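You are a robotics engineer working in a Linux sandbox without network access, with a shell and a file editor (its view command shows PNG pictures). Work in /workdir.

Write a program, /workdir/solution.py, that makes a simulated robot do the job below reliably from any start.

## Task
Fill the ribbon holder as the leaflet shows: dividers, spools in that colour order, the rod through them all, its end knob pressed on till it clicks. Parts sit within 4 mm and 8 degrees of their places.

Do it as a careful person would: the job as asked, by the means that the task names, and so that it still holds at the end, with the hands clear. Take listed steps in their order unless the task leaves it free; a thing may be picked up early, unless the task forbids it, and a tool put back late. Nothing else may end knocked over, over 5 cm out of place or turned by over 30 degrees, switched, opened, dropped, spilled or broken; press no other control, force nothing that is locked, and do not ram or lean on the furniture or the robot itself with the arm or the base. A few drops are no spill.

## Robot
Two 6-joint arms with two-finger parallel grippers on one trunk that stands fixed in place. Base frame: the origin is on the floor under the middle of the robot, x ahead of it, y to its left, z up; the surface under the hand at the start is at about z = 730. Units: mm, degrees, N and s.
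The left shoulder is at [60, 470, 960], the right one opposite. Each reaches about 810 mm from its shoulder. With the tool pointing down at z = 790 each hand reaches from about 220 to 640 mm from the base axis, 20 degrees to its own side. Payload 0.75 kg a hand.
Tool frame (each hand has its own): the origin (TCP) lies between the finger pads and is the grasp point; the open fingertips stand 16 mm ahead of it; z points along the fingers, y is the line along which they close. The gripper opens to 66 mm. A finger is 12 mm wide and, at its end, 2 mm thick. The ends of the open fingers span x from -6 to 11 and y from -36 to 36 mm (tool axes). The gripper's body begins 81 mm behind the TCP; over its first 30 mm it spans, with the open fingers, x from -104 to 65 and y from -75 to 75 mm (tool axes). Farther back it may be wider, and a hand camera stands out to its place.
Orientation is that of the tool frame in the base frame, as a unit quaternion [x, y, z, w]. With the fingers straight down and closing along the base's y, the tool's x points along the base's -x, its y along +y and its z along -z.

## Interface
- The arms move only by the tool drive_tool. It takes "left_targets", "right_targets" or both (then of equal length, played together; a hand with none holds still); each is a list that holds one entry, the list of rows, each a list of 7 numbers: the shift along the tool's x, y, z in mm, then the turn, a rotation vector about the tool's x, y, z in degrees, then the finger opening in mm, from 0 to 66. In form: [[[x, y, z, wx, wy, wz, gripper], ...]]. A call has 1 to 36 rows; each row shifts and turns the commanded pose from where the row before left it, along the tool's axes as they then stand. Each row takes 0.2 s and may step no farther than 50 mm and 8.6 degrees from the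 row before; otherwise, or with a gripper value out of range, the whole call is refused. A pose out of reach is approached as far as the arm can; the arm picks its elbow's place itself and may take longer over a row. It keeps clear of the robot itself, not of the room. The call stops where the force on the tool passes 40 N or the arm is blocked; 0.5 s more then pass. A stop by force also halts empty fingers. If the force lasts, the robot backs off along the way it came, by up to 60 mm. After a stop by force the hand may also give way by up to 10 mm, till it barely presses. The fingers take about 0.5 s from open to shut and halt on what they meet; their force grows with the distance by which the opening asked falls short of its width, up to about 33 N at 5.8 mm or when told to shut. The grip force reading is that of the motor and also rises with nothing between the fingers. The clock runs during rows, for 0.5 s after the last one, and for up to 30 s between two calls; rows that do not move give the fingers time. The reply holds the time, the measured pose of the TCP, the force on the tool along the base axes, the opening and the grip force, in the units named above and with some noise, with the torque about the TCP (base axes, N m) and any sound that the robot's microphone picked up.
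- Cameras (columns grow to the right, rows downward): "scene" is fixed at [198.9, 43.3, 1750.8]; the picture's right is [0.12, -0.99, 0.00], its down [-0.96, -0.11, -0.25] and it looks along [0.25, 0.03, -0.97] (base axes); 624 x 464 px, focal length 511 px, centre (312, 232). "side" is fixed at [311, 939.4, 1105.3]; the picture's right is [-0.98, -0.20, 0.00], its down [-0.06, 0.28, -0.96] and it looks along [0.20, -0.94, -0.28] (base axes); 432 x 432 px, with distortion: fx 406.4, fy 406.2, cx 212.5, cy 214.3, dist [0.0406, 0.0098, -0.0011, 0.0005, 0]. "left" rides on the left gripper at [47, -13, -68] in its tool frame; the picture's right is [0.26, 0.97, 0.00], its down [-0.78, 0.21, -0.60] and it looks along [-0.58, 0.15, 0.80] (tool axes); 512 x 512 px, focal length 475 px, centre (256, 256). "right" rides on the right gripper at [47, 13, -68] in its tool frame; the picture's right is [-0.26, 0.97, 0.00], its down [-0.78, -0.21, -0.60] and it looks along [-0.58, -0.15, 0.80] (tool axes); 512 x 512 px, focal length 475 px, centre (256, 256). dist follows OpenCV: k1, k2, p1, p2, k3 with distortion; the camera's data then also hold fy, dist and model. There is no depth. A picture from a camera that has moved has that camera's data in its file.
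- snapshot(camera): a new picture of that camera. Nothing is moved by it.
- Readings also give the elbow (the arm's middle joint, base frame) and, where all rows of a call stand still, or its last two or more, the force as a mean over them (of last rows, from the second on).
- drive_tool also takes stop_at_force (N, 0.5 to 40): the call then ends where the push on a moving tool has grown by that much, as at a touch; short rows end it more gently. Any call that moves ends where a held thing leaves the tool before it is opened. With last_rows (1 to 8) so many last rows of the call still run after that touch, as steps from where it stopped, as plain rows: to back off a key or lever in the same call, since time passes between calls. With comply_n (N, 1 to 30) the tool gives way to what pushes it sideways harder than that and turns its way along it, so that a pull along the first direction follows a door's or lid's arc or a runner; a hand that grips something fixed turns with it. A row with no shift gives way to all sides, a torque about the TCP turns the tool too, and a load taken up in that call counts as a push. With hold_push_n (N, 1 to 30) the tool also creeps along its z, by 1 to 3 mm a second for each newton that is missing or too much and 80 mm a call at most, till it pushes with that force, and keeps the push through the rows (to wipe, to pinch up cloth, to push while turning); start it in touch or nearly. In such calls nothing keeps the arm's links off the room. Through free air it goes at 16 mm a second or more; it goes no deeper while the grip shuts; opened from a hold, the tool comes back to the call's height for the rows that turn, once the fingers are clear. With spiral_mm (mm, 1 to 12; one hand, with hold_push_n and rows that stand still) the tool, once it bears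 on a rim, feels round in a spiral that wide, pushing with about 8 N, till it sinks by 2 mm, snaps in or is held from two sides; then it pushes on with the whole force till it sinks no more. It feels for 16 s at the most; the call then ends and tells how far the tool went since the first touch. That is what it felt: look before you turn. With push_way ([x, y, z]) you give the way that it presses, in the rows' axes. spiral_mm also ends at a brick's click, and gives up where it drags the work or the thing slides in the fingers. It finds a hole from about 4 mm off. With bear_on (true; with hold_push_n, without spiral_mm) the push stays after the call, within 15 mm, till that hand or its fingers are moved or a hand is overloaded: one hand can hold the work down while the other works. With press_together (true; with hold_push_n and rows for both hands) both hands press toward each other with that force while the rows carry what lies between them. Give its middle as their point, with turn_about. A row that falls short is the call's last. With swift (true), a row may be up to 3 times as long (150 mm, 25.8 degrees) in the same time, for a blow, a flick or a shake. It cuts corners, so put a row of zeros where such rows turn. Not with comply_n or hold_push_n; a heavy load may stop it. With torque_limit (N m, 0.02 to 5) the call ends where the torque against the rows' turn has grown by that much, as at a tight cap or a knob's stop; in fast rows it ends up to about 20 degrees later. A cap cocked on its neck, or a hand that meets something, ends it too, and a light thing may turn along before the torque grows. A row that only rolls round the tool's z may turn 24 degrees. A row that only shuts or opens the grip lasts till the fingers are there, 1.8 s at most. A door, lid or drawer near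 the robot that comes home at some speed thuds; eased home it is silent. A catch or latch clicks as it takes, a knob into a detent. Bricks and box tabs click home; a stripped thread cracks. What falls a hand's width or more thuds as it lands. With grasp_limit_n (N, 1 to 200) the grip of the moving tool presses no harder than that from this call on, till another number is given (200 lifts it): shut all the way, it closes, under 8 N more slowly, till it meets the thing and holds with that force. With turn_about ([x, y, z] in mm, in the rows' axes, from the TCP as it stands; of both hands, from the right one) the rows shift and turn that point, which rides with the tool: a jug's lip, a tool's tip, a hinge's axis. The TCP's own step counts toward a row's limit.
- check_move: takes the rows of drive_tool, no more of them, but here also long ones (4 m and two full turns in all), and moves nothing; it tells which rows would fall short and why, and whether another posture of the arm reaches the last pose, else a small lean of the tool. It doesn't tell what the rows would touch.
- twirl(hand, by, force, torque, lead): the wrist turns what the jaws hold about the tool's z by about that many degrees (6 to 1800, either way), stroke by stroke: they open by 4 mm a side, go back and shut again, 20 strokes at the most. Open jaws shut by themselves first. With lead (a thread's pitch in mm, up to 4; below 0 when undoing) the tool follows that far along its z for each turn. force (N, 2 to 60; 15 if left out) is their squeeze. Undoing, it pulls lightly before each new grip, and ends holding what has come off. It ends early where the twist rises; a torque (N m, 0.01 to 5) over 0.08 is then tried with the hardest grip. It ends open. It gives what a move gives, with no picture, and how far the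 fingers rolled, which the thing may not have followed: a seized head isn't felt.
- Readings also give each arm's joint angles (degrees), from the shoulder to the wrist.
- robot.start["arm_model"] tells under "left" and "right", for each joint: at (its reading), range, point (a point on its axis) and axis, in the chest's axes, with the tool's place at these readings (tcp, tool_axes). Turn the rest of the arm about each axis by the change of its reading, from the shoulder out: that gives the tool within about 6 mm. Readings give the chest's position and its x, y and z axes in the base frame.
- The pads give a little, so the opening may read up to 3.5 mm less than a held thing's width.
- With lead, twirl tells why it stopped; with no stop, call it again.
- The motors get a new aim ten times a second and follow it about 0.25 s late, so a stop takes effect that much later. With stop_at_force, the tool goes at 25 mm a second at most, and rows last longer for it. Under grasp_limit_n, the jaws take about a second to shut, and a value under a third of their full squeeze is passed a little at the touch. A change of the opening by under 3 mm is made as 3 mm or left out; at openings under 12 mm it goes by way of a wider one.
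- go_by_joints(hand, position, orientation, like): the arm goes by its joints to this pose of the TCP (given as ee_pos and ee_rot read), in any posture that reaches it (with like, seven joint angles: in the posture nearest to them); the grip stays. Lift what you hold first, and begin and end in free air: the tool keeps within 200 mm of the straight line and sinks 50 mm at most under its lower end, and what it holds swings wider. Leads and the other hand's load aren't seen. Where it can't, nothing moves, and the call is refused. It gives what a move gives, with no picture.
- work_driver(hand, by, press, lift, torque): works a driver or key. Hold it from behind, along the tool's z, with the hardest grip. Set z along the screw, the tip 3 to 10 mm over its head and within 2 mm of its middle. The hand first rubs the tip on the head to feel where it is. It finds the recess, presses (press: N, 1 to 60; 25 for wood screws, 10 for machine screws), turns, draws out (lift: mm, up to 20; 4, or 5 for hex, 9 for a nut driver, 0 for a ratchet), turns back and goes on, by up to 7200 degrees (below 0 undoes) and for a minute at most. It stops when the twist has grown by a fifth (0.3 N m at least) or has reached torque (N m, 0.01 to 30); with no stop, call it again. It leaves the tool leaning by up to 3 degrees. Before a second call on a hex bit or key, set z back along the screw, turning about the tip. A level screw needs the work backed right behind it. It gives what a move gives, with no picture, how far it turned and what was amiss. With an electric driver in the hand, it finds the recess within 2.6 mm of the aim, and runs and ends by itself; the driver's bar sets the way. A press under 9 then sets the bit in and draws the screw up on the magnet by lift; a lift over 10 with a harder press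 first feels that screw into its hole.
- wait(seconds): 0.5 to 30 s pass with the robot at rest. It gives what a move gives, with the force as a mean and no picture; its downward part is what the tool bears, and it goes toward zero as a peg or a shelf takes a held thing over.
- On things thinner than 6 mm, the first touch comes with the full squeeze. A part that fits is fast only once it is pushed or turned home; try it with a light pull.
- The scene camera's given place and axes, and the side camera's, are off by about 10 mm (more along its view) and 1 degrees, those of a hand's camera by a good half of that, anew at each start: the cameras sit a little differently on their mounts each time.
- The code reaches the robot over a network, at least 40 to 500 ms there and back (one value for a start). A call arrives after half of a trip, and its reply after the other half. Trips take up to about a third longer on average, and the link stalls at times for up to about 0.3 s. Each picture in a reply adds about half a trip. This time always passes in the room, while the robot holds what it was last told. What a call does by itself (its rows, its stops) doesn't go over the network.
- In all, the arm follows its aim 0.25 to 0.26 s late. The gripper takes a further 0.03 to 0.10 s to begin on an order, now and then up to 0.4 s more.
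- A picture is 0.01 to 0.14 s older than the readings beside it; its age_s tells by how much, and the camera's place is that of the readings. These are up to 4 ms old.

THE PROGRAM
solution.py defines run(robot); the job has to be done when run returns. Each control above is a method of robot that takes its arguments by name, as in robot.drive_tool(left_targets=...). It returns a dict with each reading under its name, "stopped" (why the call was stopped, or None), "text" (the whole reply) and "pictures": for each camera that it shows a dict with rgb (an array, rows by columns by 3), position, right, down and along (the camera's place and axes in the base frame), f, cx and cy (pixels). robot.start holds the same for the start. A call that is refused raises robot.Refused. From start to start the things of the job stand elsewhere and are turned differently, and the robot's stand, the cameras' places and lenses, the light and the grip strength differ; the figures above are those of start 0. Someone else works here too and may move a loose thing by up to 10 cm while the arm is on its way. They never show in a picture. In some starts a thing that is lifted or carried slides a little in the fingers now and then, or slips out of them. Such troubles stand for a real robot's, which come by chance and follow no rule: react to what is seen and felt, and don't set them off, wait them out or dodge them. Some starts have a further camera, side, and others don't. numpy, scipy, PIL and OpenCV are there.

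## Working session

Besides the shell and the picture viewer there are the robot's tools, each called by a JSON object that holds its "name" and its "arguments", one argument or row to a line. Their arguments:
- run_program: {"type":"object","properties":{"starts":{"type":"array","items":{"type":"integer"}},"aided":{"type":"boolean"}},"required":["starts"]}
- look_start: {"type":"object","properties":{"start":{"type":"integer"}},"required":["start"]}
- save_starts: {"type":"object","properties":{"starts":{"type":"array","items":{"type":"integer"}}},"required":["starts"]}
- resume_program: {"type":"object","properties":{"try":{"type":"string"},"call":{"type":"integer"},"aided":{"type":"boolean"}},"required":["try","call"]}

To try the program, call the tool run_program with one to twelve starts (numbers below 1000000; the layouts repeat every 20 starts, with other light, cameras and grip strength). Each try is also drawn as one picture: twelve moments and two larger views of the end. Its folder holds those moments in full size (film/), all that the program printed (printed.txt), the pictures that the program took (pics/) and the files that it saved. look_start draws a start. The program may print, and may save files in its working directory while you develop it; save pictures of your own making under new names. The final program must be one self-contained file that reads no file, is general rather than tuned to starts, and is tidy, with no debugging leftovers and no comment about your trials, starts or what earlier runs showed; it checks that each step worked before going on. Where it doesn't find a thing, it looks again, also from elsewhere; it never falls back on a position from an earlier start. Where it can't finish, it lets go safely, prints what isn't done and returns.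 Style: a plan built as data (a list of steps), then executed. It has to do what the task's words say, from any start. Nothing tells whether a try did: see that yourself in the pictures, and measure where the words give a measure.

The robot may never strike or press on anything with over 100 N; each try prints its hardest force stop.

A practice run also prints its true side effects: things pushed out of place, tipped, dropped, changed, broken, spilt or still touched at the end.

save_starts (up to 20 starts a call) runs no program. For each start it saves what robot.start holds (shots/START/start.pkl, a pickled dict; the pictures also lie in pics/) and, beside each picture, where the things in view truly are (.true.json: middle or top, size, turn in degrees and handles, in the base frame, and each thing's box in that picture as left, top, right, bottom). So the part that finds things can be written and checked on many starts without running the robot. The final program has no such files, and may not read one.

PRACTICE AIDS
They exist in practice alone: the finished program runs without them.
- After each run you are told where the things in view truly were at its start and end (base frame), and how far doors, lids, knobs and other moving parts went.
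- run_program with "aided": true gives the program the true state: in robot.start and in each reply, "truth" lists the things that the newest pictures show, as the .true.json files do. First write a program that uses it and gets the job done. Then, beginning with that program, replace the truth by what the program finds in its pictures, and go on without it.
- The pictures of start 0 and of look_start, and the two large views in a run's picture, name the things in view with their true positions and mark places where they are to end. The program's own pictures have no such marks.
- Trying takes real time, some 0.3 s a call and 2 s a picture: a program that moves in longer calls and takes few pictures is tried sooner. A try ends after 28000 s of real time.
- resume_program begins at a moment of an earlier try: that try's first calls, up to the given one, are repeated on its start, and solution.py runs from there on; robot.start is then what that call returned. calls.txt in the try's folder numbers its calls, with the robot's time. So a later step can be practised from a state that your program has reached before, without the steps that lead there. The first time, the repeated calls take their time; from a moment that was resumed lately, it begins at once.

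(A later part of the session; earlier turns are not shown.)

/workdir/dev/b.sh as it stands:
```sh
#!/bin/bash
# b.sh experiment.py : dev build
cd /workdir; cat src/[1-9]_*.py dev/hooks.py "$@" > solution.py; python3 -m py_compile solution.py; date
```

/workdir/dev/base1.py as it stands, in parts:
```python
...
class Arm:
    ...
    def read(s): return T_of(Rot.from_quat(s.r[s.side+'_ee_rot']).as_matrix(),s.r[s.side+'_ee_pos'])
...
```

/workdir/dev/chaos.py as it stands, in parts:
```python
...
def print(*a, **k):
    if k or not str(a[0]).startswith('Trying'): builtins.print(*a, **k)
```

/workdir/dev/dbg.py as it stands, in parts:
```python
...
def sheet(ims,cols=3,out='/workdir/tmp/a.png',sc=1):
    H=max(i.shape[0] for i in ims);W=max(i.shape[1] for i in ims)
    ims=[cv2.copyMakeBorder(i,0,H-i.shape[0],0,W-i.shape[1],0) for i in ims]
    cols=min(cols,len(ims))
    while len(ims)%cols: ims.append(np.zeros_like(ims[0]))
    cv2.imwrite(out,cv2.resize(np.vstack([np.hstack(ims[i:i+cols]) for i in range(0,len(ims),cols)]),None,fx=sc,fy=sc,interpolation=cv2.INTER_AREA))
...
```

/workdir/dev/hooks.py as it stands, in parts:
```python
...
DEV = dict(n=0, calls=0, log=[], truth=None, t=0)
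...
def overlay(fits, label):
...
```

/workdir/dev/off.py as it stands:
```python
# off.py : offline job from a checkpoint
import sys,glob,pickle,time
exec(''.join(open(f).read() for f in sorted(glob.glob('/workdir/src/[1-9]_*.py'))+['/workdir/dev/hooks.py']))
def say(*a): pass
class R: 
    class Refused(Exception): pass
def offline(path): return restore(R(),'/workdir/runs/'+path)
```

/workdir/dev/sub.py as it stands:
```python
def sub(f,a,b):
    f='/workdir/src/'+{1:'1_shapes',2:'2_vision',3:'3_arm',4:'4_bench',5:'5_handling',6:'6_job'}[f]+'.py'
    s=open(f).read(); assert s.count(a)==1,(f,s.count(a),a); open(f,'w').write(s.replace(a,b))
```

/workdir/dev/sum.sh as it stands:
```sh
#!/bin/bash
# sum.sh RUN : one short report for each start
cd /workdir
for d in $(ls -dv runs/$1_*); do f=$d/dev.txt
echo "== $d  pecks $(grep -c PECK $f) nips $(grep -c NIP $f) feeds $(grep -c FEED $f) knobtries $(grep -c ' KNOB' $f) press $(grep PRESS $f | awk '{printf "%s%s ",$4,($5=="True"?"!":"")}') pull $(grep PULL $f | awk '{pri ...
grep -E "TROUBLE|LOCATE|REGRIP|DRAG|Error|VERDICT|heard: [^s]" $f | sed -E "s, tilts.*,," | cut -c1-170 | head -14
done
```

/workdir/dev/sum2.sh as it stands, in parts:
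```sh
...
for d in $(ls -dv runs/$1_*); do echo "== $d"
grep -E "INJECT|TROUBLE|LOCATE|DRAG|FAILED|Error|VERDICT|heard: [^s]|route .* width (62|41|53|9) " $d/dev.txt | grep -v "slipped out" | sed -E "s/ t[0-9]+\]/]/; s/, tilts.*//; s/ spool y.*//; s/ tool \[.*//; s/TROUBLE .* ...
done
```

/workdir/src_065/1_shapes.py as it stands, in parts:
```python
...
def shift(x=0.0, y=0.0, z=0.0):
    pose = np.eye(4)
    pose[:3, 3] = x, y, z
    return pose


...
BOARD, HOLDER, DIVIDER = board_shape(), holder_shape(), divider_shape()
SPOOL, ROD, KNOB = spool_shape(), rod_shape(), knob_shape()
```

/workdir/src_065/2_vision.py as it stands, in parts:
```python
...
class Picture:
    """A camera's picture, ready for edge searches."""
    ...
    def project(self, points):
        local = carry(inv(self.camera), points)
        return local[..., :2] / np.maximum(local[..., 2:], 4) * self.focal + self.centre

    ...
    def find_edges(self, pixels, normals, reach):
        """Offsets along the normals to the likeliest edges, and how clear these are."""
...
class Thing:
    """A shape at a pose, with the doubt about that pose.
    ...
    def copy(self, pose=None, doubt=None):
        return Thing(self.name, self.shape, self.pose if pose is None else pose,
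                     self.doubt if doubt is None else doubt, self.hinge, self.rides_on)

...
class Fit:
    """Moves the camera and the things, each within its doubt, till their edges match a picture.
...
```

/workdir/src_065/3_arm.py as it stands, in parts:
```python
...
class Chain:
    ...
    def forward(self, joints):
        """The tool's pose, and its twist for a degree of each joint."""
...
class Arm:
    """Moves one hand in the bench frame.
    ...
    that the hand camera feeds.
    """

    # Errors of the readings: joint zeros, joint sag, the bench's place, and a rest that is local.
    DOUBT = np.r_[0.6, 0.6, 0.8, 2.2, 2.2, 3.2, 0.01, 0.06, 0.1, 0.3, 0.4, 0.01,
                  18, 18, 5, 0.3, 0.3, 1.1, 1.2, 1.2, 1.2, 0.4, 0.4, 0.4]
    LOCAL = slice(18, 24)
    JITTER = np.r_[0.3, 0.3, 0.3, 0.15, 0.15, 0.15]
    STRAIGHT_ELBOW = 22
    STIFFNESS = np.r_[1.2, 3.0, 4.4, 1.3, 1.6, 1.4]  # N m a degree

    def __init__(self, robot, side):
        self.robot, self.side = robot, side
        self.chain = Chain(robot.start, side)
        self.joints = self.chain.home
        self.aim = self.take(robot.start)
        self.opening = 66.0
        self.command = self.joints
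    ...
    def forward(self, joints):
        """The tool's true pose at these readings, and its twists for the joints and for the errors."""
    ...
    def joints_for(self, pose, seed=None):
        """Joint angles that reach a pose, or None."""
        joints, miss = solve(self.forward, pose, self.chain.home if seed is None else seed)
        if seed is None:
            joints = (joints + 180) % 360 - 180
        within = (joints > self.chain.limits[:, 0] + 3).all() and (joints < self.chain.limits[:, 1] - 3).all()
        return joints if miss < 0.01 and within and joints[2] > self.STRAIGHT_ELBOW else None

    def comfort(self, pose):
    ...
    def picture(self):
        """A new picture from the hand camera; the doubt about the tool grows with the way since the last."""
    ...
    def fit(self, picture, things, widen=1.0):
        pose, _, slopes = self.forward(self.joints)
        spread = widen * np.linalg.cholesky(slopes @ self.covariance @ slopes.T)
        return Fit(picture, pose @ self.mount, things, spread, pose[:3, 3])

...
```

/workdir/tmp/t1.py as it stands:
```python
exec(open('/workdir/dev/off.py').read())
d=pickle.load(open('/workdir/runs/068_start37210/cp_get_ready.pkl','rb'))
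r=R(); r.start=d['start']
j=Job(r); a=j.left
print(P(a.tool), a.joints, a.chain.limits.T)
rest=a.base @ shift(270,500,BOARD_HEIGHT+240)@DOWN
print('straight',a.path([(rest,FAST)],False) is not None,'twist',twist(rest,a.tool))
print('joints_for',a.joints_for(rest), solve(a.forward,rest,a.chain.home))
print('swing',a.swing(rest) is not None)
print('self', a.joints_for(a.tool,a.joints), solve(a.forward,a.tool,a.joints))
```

View /workdir/tmp/a.png

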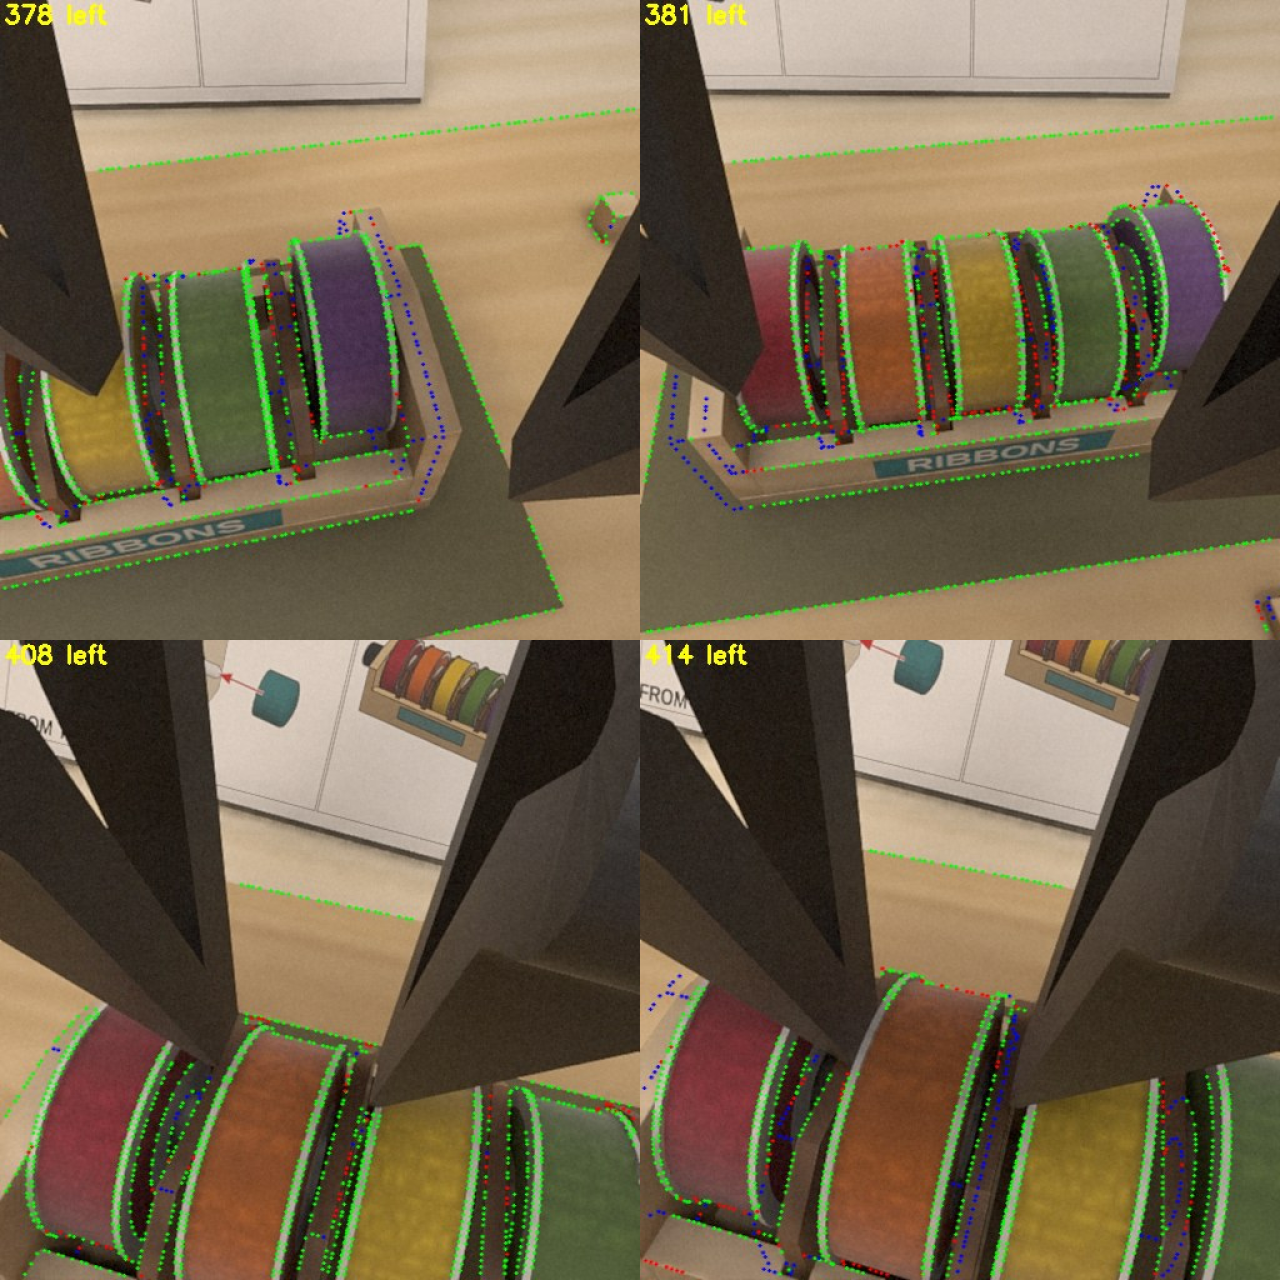

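```bash
cd /workdir && python3 - <<'E'
exec(open('dev/sub.py').read())
sub(3, '''        """Joint angles that reach a pose, or None."""
''', '''        """Joint angles that reach a pose and come no nearer to a limit than is safe or than they are now; or None."""
''')
sub(3, '''        within = (joints > self.chain.limits[:, 0] + 3).all() and (joints < self.chain.limits[:, 1] - 3).all()
        return joints if miss < 0.01 and within and joints[2] > self.STRAIGHT_ELBOW else None
''', '''        low, high = (self.chain.limits + self.MARGINS).T
        within = (joints > np.minimum(low, self.joints - 1)) & (joints < np.maximum(high, self.joints + 1))
        return joints if miss < 0.01 and within.all() else None
''')
sub(3, "    STRAIGHT_ELBOW = 22\n", "    MARGINS = np.c_[(3, 3, 20, 3, 3, 3), np.full(6, -3)]  # from the joints' limits; the elbow must stay bent\n")
E
grep -n STRAIGHT src/*.py dev/*.py | head; python3 tmp/t1.py | tail -5; ls runs/068_start123449/pics | head -5; cat runs/068_start123449/pics/$(ls runs/068_start123449/pics | grep json | tail -1) | head -c 600; df -h /workdir | tail -1
cat > dev/dump.py <<'E'

_armfit = Arm.fit
def armfit(self, picture, things, widen=1.0):
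    path = 'f%04d.pkl' % DEV['calls']
    if not os.path.exists(path) and things[1].shape is HOLDER:
        pose, _, slopes = self.forward(self.joints)
        shot = dict(DEV['shot']); shot['rgb'] = cv2.imencode('.png', np.ascontiguousarray(shot['rgb']))[1]
        pickle.dump(dict(shot=shot, covered=np.packbits(picture.covered), pose=pose, mount=self.mount, cov=slopes @ self.covariance @ slopes.T,
                         things=[(t.name, t.pose, t.doubt, t.rides_on) for t in things], held=self.held and self.held.name, side=self.side), open(path, 'wb'))
    return _armfit(self, picture, things, widen)
Arm.fit = armfit
E
dev/b.sh dev/dump.py dev/full.py
```

```text
 [ 175.   70.  178.  175.  126.  175.]]
straight True twist [-81.2 519.5  23.8  -1.   -0.6   0.3]
joints_for [ -8.1 -25.9 130.9  -0.   75.1  -8.2] (array([ -8.1, -25.9, 130.9,  -0. ,  75.1,  -8.2]), np.float64(0.0003266335723992597))
swing True
self [ 59.3  59.6  12.1   0.  109.5  58.9] (array([ 59.3,  59.6,  12.1,   0. , 109.5,  58.9]), np.float64(0.0))
000_left.json
000_left.png
000_right.json
000_right.png
000_scene.json
{"position": [381.6, 189.3, 870.4], "right": [-0.1816, 0.9833, 0.0085], "down": [0.6441, 0.1124, 0.7567], "along": [0.7431, 0.1429, -0.6537], "f": 474.7, "cx": 256.0, "cy": 256.0, "age_s": 0.048}/dev/vda        252G   19G   64G  23% /
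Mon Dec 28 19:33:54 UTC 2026
```

{"name": "run_program", "arguments": {
  "starts": [37210,123449,66405,99128,286,23916],
  "aided": true
}}

```text
start 37210: the program ran to its end; ended at 607 s after 380 calls; force stops 0; side effects: none; picture: runs/069_start37210/film.png
truly, at the start (base frame, mm): ribbon spool middle [330.0, -175.0, 765.0], turned 0.0 degrees; ribbon spool middle [330.0, -331.0, 765.0], turned 0.0 degrees; ribbon spool middle [330.0, -279.0, 765.0], turned 0.0 degrees; ribbon spool middle [330.0, -123.0, 765.0], turned 0.0 degrees; ribbon spool middle [330.0, -227.0, 765.0], turned 0.0 degrees; divider middle [480.0, -218.0, 759.0], turned -90.0 degrees; divider middle [480.0, -258.0, 759.0], turned -90.0 degrees; divider middle [480.0, -298.0, 759.0], turned -90.0 degrees; divider middle [480.0, -338.0, 759.0], turned -90.0 degrees; spool rod middle [310.0, 174.0, 757.0], turned -179.0 degrees; end knob middle [348.0, -66.0, 748.0], turned 163.0 degrees; ribbon holder middle [440.0, -28.0, 767.0], turned -90.0 degrees; ribbon work board middle [400.0, -28.0, 744.0], turned -90.0 degrees; ribbon holder leaflet middle [717.0, 8.0, 863.0], turned -86.0 degrees
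truly, at the end (base frame, mm): ribbon spool middle [450.0, 29.0, 775.0], turned -4.0 degrees; ribbon spool middle [450.0, 2.0, 775.0], turned -5.0 degrees; ribbon spool middle [448.0, -25.0, 775.0], turned -5.0 degrees; ribbon spool middle [442.0, -54.0, 775.0], turned -5.0 degrees; ribbon spool middle [440.0, -83.0, 775.0], turned -5.0 degrees; divider middle [450.0, 15.0, 769.0], turned -95.0 degrees; divider middle [448.0, -12.0, 769.0], turned -95.0 degrees; divider middle [445.0, -40.0, 769.0], turned -95.0 degrees; divider middle [442.0, -68.0, 769.0], turned -95.0 degrees; spool rod middle [447.0, -22.0, 774.0], turned -169.0 degrees; end knob middle [439.0, -111.0, 774.0], turned 175.0 degrees
The ribbon holder is filled.

start 123449: the program ran to its end; ended at 847 s after 535 calls; force stops 0; side effects: none; picture: runs/069_start123449/film.png
truly, at the start (base frame, mm): ribbon spool middle [330.0, 25.0, 765.0], turned 0.0 degrees; ribbon spool middle [330.0, -131.0, 765.0], turned 0.0 degrees; ribbon spool middle [330.0, -79.0, 765.0], turned 0.0 degrees; ribbon spool middle [330.0, 77.0, 765.0], turned 0.0 degrees; ribbon spool middle [330.0, -27.0, 765.0], turned 0.0 degrees; divider middle [480.0, -18.0, 759.0], turned -90.0 degrees; divider middle [480.0, -58.0, 759.0], turned -90.0 degrees; divider middle [480.0, -98.0, 759.0], turned -90.0 degrees; divider middle [480.0, -138.0, 759.0], turned -90.0 degrees; spool rod middle [310.0, 374.0, 757.0], turned -179.0 degrees; end knob middle [333.0, 235.0, 748.0], turned 75.0 degrees; ribbon holder middle [440.0, 172.0, 767.0], turned -90.0 degrees; ribbon work board middle [400.0, 172.0, 744.0], turned -90.0 degrees
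truly, at the end (base frame, mm): ribbon spool middle [437.0, 230.0, 775.0], turned -1.0 degrees; ribbon spool middle [435.0, 203.0, 775.0], turned 0.0 degrees; ribbon spool middle [434.0, 176.0, 775.0], turned 180.0 degrees; ribbon spool middle [436.0, 148.0, 775.0], turned 0.0 degrees; ribbon spool middle [439.0, 120.0, 775.0], turned -180.0 degrees; divider middle [436.0, 218.0, 769.0], turned -90.0 degrees; divider middle [436.0, 189.0, 769.0], turned -89.0 degrees; divider middle [436.0, 161.0, 769.0], turned -90.0 degrees; divider middle [436.0, 133.0, 769.0], turned 90.0 degrees; spool rod middle [435.0, 180.0, 774.0], turned -164.0 degrees; end knob middle [436.0, 90.0, 774.0], turned 0.0 degrees; leaf pane middle [396.0, 658.0, 739.0], turned 0.0 degrees; leaf pane middle [393.0, 742.0, 739.0], turned -94.0 degrees; leaf pane middle [501.0, 647.0, 739.0], turned 144.0 degrees; leaf pane middle [494.0, 724.0, 739.0], turned 38.0 degrees; ribbon holder middle [436.0, 176.0, 767.0], turned -90.0 degrees
The ribbon holder is filled.

start 66405: the program ran to its end; ended at 1312 s after 814 calls; force stops 1, the hardest at 40 N; side effects: none; picture: runs/069_start66405/film.png
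truly, at the start (base frame, mm): ribbon spool middle [330.0, -25.0, 765.0], turned 0.0 degrees; ribbon spool middle [330.0, -181.0, 765.0], turned 0.0 degrees; ribbon spool middle [330.0, -129.0, 765.0], turned 0.0 degrees; ribbon spool middle [330.0, 27.0, 765.0], turned 0.0 degrees; ribbon spool middle [330.0, -77.0, 765.0], turned 0.0 degrees; divider middle [480.0, -68.0, 759.0], turned -90.0 degrees; divider middle [480.0, -108.0, 759.0], turned -90.0 degrees; divider middle [480.0, -148.0, 759.0], turned -90.0 degrees; divider middle [480.0, -188.0, 759.0], turned -90.0 degrees; spool rod middle [310.0, 324.0, 757.0], turned -179.0 degrees; end knob middle [384.0, 14.0, 749.0], turned 179.0 degrees; ribbon holder middle [440.0, 122.0, 767.0], turned -90.0 degrees; ribbon work board middle [400.0, 122.0, 744.0], turned -90.0 degrees; ribbon holder leaflet middle [705.0, 7.0, 863.0], turned -93.0 degrees
truly, at the end (base frame, mm): ribbon spool middle [451.0, 181.0, 775.0], turned 177.0 degrees; ribbon spool middle [446.0, 153.0, 775.0], turned -2.0 degrees; ribbon spool middle [448.0, 125.0, 775.0], turned -2.0 degrees; ribbon spool middle [444.0, 97.0, 775.0], turned -2.0 degrees; ribbon spool middle [447.0, 68.0, 775.0], turned 178.0 degrees; divider middle [448.0, 166.0, 769.0], turned -92.0 degrees; divider middle [448.0, 138.0, 769.0], turned -92.0 degrees; divider middle [447.0, 110.0, 769.0], turned 88.0 degrees; divider middle [445.0, 83.0, 769.0], turned 88.0 degrees; spool rod middle [448.0, 129.0, 774.0], turned -166.0 degrees; end knob middle [444.0, 39.0, 774.0], turned -2.0 degrees; leaf pane middle [396.0, 608.0, 739.0], turned 0.0 degrees; leaf pane middle [394.0, 692.0, 739.0], turned -94.0 degrees; leaf pane middle [502.0, 596.0, 739.0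], turned 144.0 degrees; leaf pane middle [495.0, 674.0, 739.0], turned 38.0 degrees
The ribbon holder is filled.

start 99128: the program ran to its end; ended at 1264 s after 657 calls; force stops 0; side effects: none; picture: runs/069_start99128/film.png
truly, at the start (base frame, mm): ribbon spool middle [330.0, -25.0, 765.0], turned 0.0 degrees; ribbon spool middle [330.0, -181.0, 765.0], turned 0.0 degrees; ribbon spool middle [330.0, -129.0, 765.0], turned 0.0 degrees; ribbon spool middle [330.0, 27.0, 765.0], turned 0.0 degrees; ribbon spool middle [330.0, -77.0, 765.0], turned 0.0 degrees; divider middle [480.0, -68.0, 759.0], turned -90.0 degrees; divider middle [480.0, -108.0, 759.0], turned -90.0 degrees; divider middle [480.0, -148.0, 759.0], turned -90.0 degrees; divider middle [480.0, -188.0, 759.0], turned -90.0 degrees; spool rod middle [310.0, 324.0, 757.0], turned -179.0 degrees; end knob middle [364.0, 163.0, 748.0], turned 170.0 degrees; ribbon holder middle [440.0, 122.0, 767.0], turned -90.0 degrees; ribbon work board middle [400.0, 122.0, 744.0], turned -90.0 degrees; ribbon holder leaflet middle [728.0, 123.0, 863.0], turned -98.0 degrees
truly, at the end (base frame, mm): ribbon spool middle [443.0, 176.0, 775.0], turned 180.0 degrees; ribbon spool middle [440.0, 149.0, 775.0], turned 0.0 degrees; ribbon spool middle [439.0, 121.0, 775.0], turned -2.0 degrees; ribbon spool middle [440.0, 92.0, 775.0], turned -1.0 degrees; ribbon spool middle [441.0, 64.0, 775.0], turned 179.0 degrees; divider middle [442.0, 163.0, 769.0], turned -90.0 degrees; divider middle [442.0, 135.0, 769.0], turned 89.0 degrees; divider middle [442.0, 106.0, 769.0], turned 89.0 degrees; divider middle [441.0, 79.0, 769.0], turned 89.0 degrees; spool rod middle [441.0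, 125.0, 774.0], turned -165.0 degrees; end knob middle [440.0, 35.0, 774.0], turned -1.0 degrees; leaf pane middle [396.0, 608.0, 739.0], turned 0.0 degrees; leaf pane middle [502.0, 596.0, 739.0], turned 144.0 degrees; leaf pane middle [495.0, 674.0, 739.0], turned 38.0 degrees; leaf pane middle [621.0, 612.0, 740.0], turned 86.0 degrees
The ribbon holder is filled.

start 286: the program ran to its end; ended at 1103 s after 632 calls; force stops 0; side effects: none; picture: runs/069_start286/film.png
truly, at the start (base frame, mm): ribbon spool middle [380.0, -75.0, 765.0], turned 0.0 degrees; ribbon spool middle [380.0, -231.0, 765.0], turned 0.0 degrees; ribbon spool middle [380.0, -179.0, 765.0], turned 0.0 degrees; ribbon spool middle [380.0, -23.0, 765.0], turned 0.0 degrees; ribbon spool middle [380.0, -127.0, 765.0], turned 0.0 degrees; divider middle [530.0, -118.0, 759.0], turned -90.0 degrees; divider middle [530.0, -158.0, 759.0], turned -90.0 degrees; divider middle [530.0, -198.0, 759.0], turned -90.0 degrees; divider middle [530.0, -238.0, 759.0], turned -90.0 degrees; spool rod middle [360.0, 274.0, 757.0], turned -179.0 degrees; end knob middle [350.0, 47.0, 748.0], turned 52.0 degrees; ribbon holder middle [490.0, 72.0, 767.0], turned -90.0 degrees; ribbon work board middle [450.0, 72.0, 744.0], turned -90.0 degrees
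truly, at the end (base frame, mm): ribbon spool middle [496.0, 125.0, 775.0], turned 173.0 degrees; ribbon spool middle [497.0, 95.0, 775.0], turned -2.0 degrees; ribbon spool middle [498.0, 70.0, 775.0], turned -1.0 degrees; ribbon spool middle [498.0, 41.0, 775.0], turned 177.0 degrees; ribbon spool middle [497.0, 12.0, 775.0], turned -2.0 degrees; divider middle [498.0, 111.0, 769.0], turned -91.0 degrees; divider middle [497.0, 83.0, 769.0], turned -91.0 degrees; divider middle [496.0, 55.0, 769.0], turned -91.0 degrees; divider middle [496.0, 27.0, 769.0], turned -91.0 degrees; spool rod middle [496.0, 73.0, 774.0], turned -163.0 degrees; end knob middle [494.0, -16.0, 774.0], turned 179.0 degrees; leaf pane middle [446.0, 558.0, 739.0], turned 0.0 degrees; leaf pane middle [444.0, 642.0, 739.0], turned -94.0 degrees; leaf pane middle [552.0, 546.0, 739.0], turned 144.0 degrees; leaf pane middle [545.0, 624.0, 739.0], turned 38.0 degrees
Trying to slot divider 4 into its grooves: the divider 4 did not enter its grooves.
The ribbon holder is filled.

start 23916: the program ran to its end; ended at 1033 s after 695 calls; force stops 0; side effects: none; picture: runs/069_start23916/film.png
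truly, at the start (base frame, mm): ribbon spool middle [430.0, -25.0, 765.0], turned 0.0 degrees; ribbon spool middle [430.0, -181.0, 765.0], turned 0.0 degrees; ribbon spool middle [430.0, -129.0, 765.0], turned 0.0 degrees; ribbon spool middle [430.0, 27.0, 765.0], turned 0.0 degrees; ribbon spool middle [430.0, -77.0, 765.0], turned 0.0 degrees; divider middle [580.0, -68.0, 759.0], turned -90.0 degrees; divider middle [580.0, -108.0, 759.0], turned -90.0 degrees; divider middle [580.0, -148.0, 759.0], turned -90.0 degrees; divider middle [580.0, -188.0, 759.0], turned -90.0 degrees; spool rod middle [410.0, 324.0, 757.0], turned -179.0 degrees; end knob middle [454.0, 92.0, 748.0], turned -78.0 degrees; ribbon work board middle [500.0, 122.0, 744.0], turned -90.0 degrees; ribbon holder middle [540.0, 122.0, 767.0], turned -90.0 degrees
truly, at the end (base frame, mm): ribbon spool middle [535.0, 176.0, 775.0], turned -179.0 degrees; ribbon spool middle [537.0, 147.0, 775.0], turned 0.0 degrees; ribbon spool middle [539.0, 120.0, 775.0], turned 0.0 degrees; ribbon spool middle [538.0, 91.0, 775.0], turned 0.0 degrees; ribbon spool middle [539.0, 63.0, 775.0], turned 2.0 degrees; divider middle [536.0, 160.0, 769.0], turned -89.0 degrees; divider middle [537.0, 132.0, 769.0], turned -89.0 degrees; divider middle [537.0, 104.0, 769.0], turned -89.0 degrees; divider middle [538.0, 76.0, 769.0], turned -89.0 degrees; spool rod middle [536.0, 122.0, 774.0], turned -163.0 degrees; end knob middle [538.0, 33.0, 774.0], turned -179.0 degrees; leaf pane middle [496.0, 608.0, 739.0], turned 0.0 degrees; leaf pane middle [494.0, 692.0, 739.0], turned -94.0 degrees; leaf pane middle [602.0, 596.0, 739.0], turned 144.0 degrees
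The ribbon holder is filled.
```

```bash
cd /workdir && dev/sum.sh 069 | sed -E 's/ spool y.*//; s/  holder.*//' | cut -c1-150; ls runs/069_*/f*.pkl | wc -l
```

```text
== runs/069_start286  pecks 13 nips 3 feeds 20 knobtries 1 press 15 18!  pull -0.3
[c205 t354] TROUBLE slot divider 4 into its grooves the divider 4 did not enter its grooves
[c632 t1102] VERDICT div 0.7 spool 2.1
== runs/069_start23916  pecks 4 nips 5 feeds 20 knobtries 1 press 15 18 21 24 27 30 34!  pull -0.1
[c695 t1032] VERDICT div 0.6 spool 2.9
== runs/069_start37210  pecks 4 nips 0 feeds 20 knobtries 1 press 15!  pull -0.5
[c380 t606] VERDICT div 0.8 spool 2.2
== runs/069_start66405  pecks 4 nips 9 feeds 25 knobtries 5 press 15!  pull -0.5
[c814 t1311] VERDICT div 1.0 spool 2.6
== runs/069_start99128  pecks 6 nips 3 feeds 21 knobtries 1 press 15 18 21 24!  pull -0.3
[c657 t1264] VERDICT div 1.0 spool 2.8
== runs/069_start123449  pecks 4 nips 0 feeds 20 knobtries 1 press 15!  pull 0.1
[c535 t847] VERDICT div 1.0 spool 2.5
834
```

```bash
cd /workdir && cat > dev/tb.py <<'E'
# tb.py : testbed of recorded looks
exec(open('/workdir/dev/off.py').read())
Fit.__init__ = _fit_init
SH = dict(board=BOARD, holder=HOLDER, rod=ROD, knob=KNOB)
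def load(path):
    d = pickle.load(open(path, 'rb')); shot = dict(d['shot']); shot['rgb'] = cv2.imdecode(shot['rgb'], 1)
    pic = Picture(shot); pic.covered = np.unpackbits(d['covered']).reshape(pic.covered.shape)
    things = [Thing(n, SH.get(n, DIVIDER if 'divider' in n else SPOOL), p, db, None, r) for n, p, db, r in d['things']]
    return pic, things, d
def dofit(pic, things, d, widen=1.0, F=None):
    return (F or Fit)(pic, d['pose'] @ d['mount'], things, widen * np.linalg.cholesky(d['cov']), d['pose'][:3, 3])
def rigid(fit):
    """seen and matched of the holder's own edges and of its dividers"""
    pic = fit.picture; pic.camera = fit.camera
    if len(fit.points) < 8: return 0, 0, 0, 0
    off, cl = pic.find_edges(pic.project(fit.points), fit.normals, 2)
    lee = np.clip(0.33 * pic.focal[0] / norm(fit.points - fit.camera[:3, 3], axis=1), 1, 1.7)
    m = np.minimum(2 * cl, 1) * (abs(off) < lee)
    own = fit.owners == 2
    div = np.array([False] + [t.shape is DIVIDER and t.rides_on is not None for t in fit.things])[fit.owners]
    return own.sum(), m[own].sum(), div.sum(), m[div].sum()
def rel(fit, tool_mount):
    """the tool's place in the holder's frame"""
    return (inv(fit.things[1].pose) @ fit.camera @ inv(tool_mount))[:3, 3]
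def moved(things, step, stale=False):
    return [t.copy(step @ t.pose) if t.name == 'holder' or (t.rides_on and not (stale and t.shape is SPOOL)) else t.copy() for t in things]
E
cat > tmp/t2.py <<'E'
exec(open('/workdir/dev/tb.py').read())
from multiprocessing import Pool
def job(path):
    cv2.setNumThreads(1)
    pic, things, d = load(path)
    f0 = dofit(pic, things, d)
    if rigid(f0)[0] < 25: return None
    res = []
    for dy, stale in ((0, 0), (2.5, 1), (-2.5, 1), (5, 1), (-5, 1)):
        f = f0 if dy == 0 else dofit(pic, moved(things, shift(0, dy), stale), d)
        res.append((rigid(f), f.matches, len(f.points), rel(f, d['mount']), [t.pose for t in f.things], f.camera))
    return path, sum(t.shape is SPOOL and t.rides_on is not None for t in things), res
if __name__ == '__main__':
    paths = sorted(glob.glob('/workdir/runs/069_*/f*.pkl'))
    t = time.time()
    with Pool(2) as p: out = [r for r in p.map(job, paths, 8) if r]
    pickle.dump(out, open('/workdir/tmp/ref.pkl', 'wb')); print(len(out), time.time() - t)
E
OMP_NUM_THREADS=1 OPENBLAS_NUM_THREADS=1 timeout 570 python3 tmp/t2.py
```

```text
674 355.25743079185486
```

```bash
cd /workdir && cat > tmp/t3.py <<'E'
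import pickle,numpy as np,collections
np.set_printoptions(suppress=True,precision=2,linewidth=200)
out=pickle.load(open('/workdir/tmp/ref.pkl','rb'))
rows=[]
for path,ns,res in out:
    sc=[r[0][1]+r[0][3] for r in res]; b=int(np.argmax(sc)); 
    rows.append((path,ns,res[0][0][0],res[0][0][1]/res[0][0][0],(res[0][0][1]+res[0][0][3])/(res[0][0][0]+res[0][0][2]),sc[b]/max(res[b][0][0]+res[b][0][2],1),res[b][3]-res[0][3],sc[b]-sc[0],res[b][1]-res[0][1]))
for lo,hi in((0,0),(1,4),(5,5)):
    r=[x for x in rows if lo<=x[1]<=hi]
    print('spools',lo,hi,len(r),'own n',np.percentile([x[2] for x in r],[5,25,50]),'own sup',np.percentile([x[3] for x in r],[2,5,10,25,50]),'rigid sup',np.percentile([x[4] for x in r],[2,5,10,25,50]))
bad=[x for x in rows if abs(x[6]).max()>1]
print(len(bad))
for x in bad: print(x[0][23:],x[1],x[2],'%.2f %.2f -> %.2f'%x[3:6],x[6],'%.0f %.0f'%x[7:])
E
python3 tmp/t3.py
```

```text
spools 0 0 173 own n [ 44.2 118.  231. ] own sup [0.68 0.72 0.75 0.8  0.88] rigid sup [0.68 0.73 0.76 0.8  0.86]
spools 1 4 204 own n [ 45.15  85.5  127.  ] own sup [0.65 0.74 0.77 0.83 0.88] rigid sup [0.65 0.74 0.78 0.82 0.86]
spools 5 5 297 own n [49. 65. 98.] own sup [0.51 0.6  0.65 0.8  0.89] rigid sup [0.52 0.6  0.65 0.78 0.85]
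80
123449/f0247.pkl 1 247 0.58 0.50 -> 0.82 [-0.08 -4.13 -0.31] 177 178
123449/f0386.pkl 5 126 0.56 0.54 -> 0.77 [-2.04  2.62  0.1 ] 33 32
123449/f0390.pkl 5 121 0.68 0.66 -> 0.71 [-1.23  2.11 -0.  ] 8 5
123449/f0392.pkl 5 122 0.72 0.69 -> 0.71 [-1.3   2.    0.01] 0 -4
123449/f0410.pkl 5 53 0.70 0.69 -> 0.87 [-1.82  5.02 -0.53] 4 3
123449/f0412.pkl 5 62 0.62 0.62 -> 0.71 [-0.59  3.06  0.03] 5 -1
123449/f0414.pkl 5 68 0.62 0.62 -> 0.68 [-0.49  2.05  0.04] 2 -2
123449/f0418.pkl 5 63 0.69 0.69 -> 0.84 [-1.7   5.02 -0.44] 11 11
123449/f0420.pkl 5 63 0.68 0.68 -> 0.78 [-2.83  4.64 -0.47] 8 10
123449/f0422.pkl 5 65 0.67 0.67 -> 0.75 [-1.69  4.58 -0.48] 7 3
123449/f0424.pkl 5 69 0.47 0.47 -> 0.80 [-1.36  2.83 -0.55] 22 15
123449/f0426.pkl 5 71 0.58 0.58 -> 0.80 [-1.4   3.23 -0.66] 15 4
123449/f0428.pkl 5 67 0.56 0.56 -> 0.86 [-1.44  3.22 -0.76] 24 24
123449/f0430.pkl 5 64 0.64 0.64 -> 0.80 [-2.36  5.47 -0.39] 14 18
123449/f0432.pkl 5 66 0.71 0.71 -> 0.86 [-0.8   2.2   0.51] 10 2
23916/f0098.pkl 0 294 0.80 0.80 -> 0.82 [ 2.27 -0.82 -1.41] 6 -3
23916/f0477.pkl 5 250 0.64 0.52 -> 0.76 [ 0.08  4.71 -0.56] 123 147
23916/f0484.pkl 5 115 0.62 0.61 -> 0.64 [-1.11  1.75  0.04] 6 20
23916/f0493.pkl 5 152 0.47 0.47 -> 0.97 [ 0.72 -2.99 -0.11] 53 40
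23916/f0504.pkl 5 59 0.83 0.83 -> 0.87 [-0.62  2.25  0.15] 3 13
23916/f0506.pkl 5 55 0.86 0.86 -> 0.88 [-0.31  1.58  0.16] 4 -4
23916/f0514.pkl 5 62 0.85 0.85 -> 0.91 [-0.54  1.63  0.26] 4 -1
23916/f0516.pkl 5 63 0.86 0.85 -> 0.90 [ 0.46 -1.62 -0.33] 3 -14
23916/f0518.pkl 5 68 0.91 0.91 -> 0.92 [-0.6   1.11  0.28] 1 2
286/f0045.pkl 0 351 0.76 0.76 -> 0.77 [-1.12  0.45  0.68] 1 14
286/f0083.pkl 0 58 0.78 0.78 -> 0.87 [ 3.76 -1.37 -1.34] 5 -1
286/f0098.pkl 0 319 0.74 0.75 -> 0.76 [ 1.89 -0.53 -1.13] 8 1
286/f0131.pkl 0 60 0.83 0.83 -> 0.91 [ 3.43 -1.32 -1.62] 6 -5
286/f0510.pkl 5 123 0.51 0.52 -> 0.79 [-2.49  3.01 -0.02] 29 28
286/f0512.pkl 5 104 0.74 0.68 -> 0.71 [-1.71  2.27  0.01] 2 -0
286/f0521.pkl 5 153 0.61 0.61 -> 0.89 [-0.3  -1.87 -0.06] 19 13
286/f0530.pkl 5 49 0.85 0.82 -> 0.92 [-0.74  1.14  0.1 ] 5 4
286/f0532.pkl 5 66 0.65 0.65 -> 0.89 [ 0.69 -1.74  0.05] 16 16
286/f0534.pkl 5 62 0.60 0.60 -> 0.64 [-0.77  1.87  0.05] 4 -1
286/f0536.pkl 5 60 0.58 0.58 -> 0.60 [ 0.64 -1.38 -0.16] 1 0
286/f0538.pkl 5 60 0.57 0.57 -> 0.81 [-1.8   4.41  0.03] 3 -1
286/f0546.pkl 5 70 0.92 0.92 -> 0.93 [ 0.69 -1.38 -0.26] 1 6
286/f0548.pkl 5 71 0.95 0.95 -> 0.97 [-1.    1.58  0.33] 1 -7
286/f0550.pkl 5 69 0.86 0.86 -> 0.93 [-0.5   1.29  0.2 ] 7 11
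37210/f0199.pkl 3 79 0.65 0.65 -> 0.85 [ 0.58 -1.61 -0.  ] 15 11
37210/f0258.pkl 5 116 0.70 0.66 -> 0.80 [-2.98  3.49 -0.01] 5 5
37210/f0276.pkl 5 41 0.83 0.83 -> 0.88 [-0.36  2.12  0.34] 3 3
37210/f0282.pkl 5 45 0.87 0.87 -> 0.87 [-0.44  1.92  0.21] 1 6
37210/f0284.pkl 5 49 0.93 0.93 -> 0.95 [ 0.45 -1.8  -0.2 ] 1 2
37210/f0286.pkl 5 50 0.88 0.88 -> 0.88 [-0.56  1.8   0.18] 1 -3
37210/f0288.pkl 5 49 0.95 0.95 -> 0.95 [ 0.55 -1.68 -0.24] 1 4
37210/f0290.pkl 5 54 0.93 0.93 -> 0.91 [ 0.5  -1.57 -0.31] 2 2
37210/f0294.pkl 5 58 0.95 0.95 -> 0.97 [-0.34  1.2   0.26] 2 6
37210/f0296.pkl 5 58 0.97 0.97 -> 0.97 [-0.42  1.23  0.26] 2 9
66405/f0234.pkl 0 62 0.80 0.81 -> 0.87 [-1.75 -0.67 -0.12] 4 35
66405/f0495.pkl 5 123 0.87 0.80 -> 0.83 [-1.28  1.23  0.04] 2 -14
66405/f0497.pkl 5 130 0.81 0.76 -> 0.81 [-1.49  1.91  0.01] 6 10
66405/f0499.pkl 5 130 0.73 0.71 -> 0.76 [-1.56  1.98  0.02] 7 13
66405/f0517.pkl 5 46 0.67 0.67 -> 0.94 [-3.7   4.99 -0.42] 13 16
66405/f0519.pkl 5 51 0.68 0.68 -> 0.69 [-0.2   1.43  0.07] 1 3
66405/f0521.pkl 5 48 0.69 0.69 -> 0.85 [-3.52  4.13 -0.35] 11 11
66405/f0523.pkl 5 51 0.69 0.69 -> 0.87 [-2.04  4.67 -0.32] 10 11
66405/f0525.pkl 5 54 0.65 0.65 -> 0.83 [-3.23  4.83 -0.22] 9 15
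66405/f0527.pkl 5 59 0.83 0.83 -> 0.83 [-0.38  1.79  0.3 ] 0 11
66405/f0531.pkl 5 59 0.80 0.80 -> 0.85 [ 0.21 -1.55 -0.28] 2 3
66405/f0533.pkl 5 63 0.78 0.78 -> 0.83 [-0.03 -1.29 -0.28] 2 -6
99128/f0098.pkl 0 74 0.63 0.60 -> 0.64 [-0.13 -1.55 -0.19] 4 4
99128/f0401.pkl 4 37 0.67 0.68 -> 0.68 [ 1.42 -0.01 -0.04] 0 2
99128/f0413.pkl 4 119 0.26 0.34 -> 0.52 [-0.16 -4.02 -0.02] 1 -145
99128/f0416.pkl 4 116 0.26 0.31 -> 0.51 [-0.08 -3.94 -0.09] 18 -166
99128/f0456.pkl 5 98 0.49 0.50 -> 0.80 [-1.37  1.55 -0.14] 35 36
99128/f0458.pkl 5 101 0.70 0.68 -> 0.72 [-1.37  2.39 -0.02] 2 7
99128/f0467.pkl 5 166 0.66 0.66 -> 0.90 [-0.19 -1.71 -0.11] 17 17
99128/f0476.pkl 5 61 0.62 0.62 -> 0.67 [ 0.3  -1.47 -0.17] 3 2
99128/f0478.pkl 5 71 0.61 0.60 -> 0.80 [-0.33  1.72  0.01] 15 4
99128/f0482.pkl 5 71 0.66 0.66 -> 0.79 [-0.44  2.02 -0.38] 8 20
99128/f0484.pkl 5 73 0.62 0.62 -> 0.93 [-1.17  4.14 -0.09] 7 13
99128/f0486.pkl 5 72 0.65 0.65 -> 0.84 [-1.05  3.36 -0.36] 14 24
99128/f0488.pkl 5 68 0.68 0.67 -> 0.95 [-1.16  4.28 -0.29] 6 8
99128/f0490.pkl 5 68 0.64 0.64 -> 0.69 [-1.28  3.38 -0.4 ] 5 7
99128/f0494.pkl 5 71 0.58 0.58 -> 0.80 [-1.28  3.55 -0.55] 16 22
99128/f0496.pkl 5 74 0.62 0.62 -> 0.64 [ 1.08 -2.94 -0.5 ] 3 -9
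99128/f0498.pkl 5 72 0.56 0.56 -> 0.68 [-1.61  3.22 -0.48] 9 12
99128/f0500.pkl 5 58 0.50 0.50 -> 0.64 [-1.83  4.06 -0.39] 10 5
99128/f0502.pkl 5 49 0.43 0.43 -> 0.73 [-2.15  4.63 -0.42] 16 17
```

```bash
cd /workdir && cat > tmp/t4.py <<'E'
exec(open('/workdir/dev/tb.py').read())
sys.path.insert(0,'/workdir/dev'); from dbg import sheet
out={r[0]:r for r in pickle.load(open('/workdir/tmp/ref.pkl','rb'))}
os.chdir('/workdir/tmp'); ims=[]
for k in sys.argv[1:]:
    path='/workdir/runs/069_start'+k+'.pkl'; res=out[path][2]; b=int(np.argmax([r[0][1]+r[0][3] for r in res]))
    for r,l in ((res[0],'now'),(res[b],'alt')):
        pic,things,d=load(path)
        f=Fit(pic,r[5],[t.copy(p,np.zeros(6)) for t,p in zip(things,r[4])]); overlay([f],k+' '+l); ims.append(cv2.imread('v000.jpg'))
sheet(ims[::2]+ims[1::2],len(ims)//2,sc=0.95)
E
python3 tmp/t4.py 123449/f0386 123449/f0424 99128/f0413
```

```text
(no output)
```

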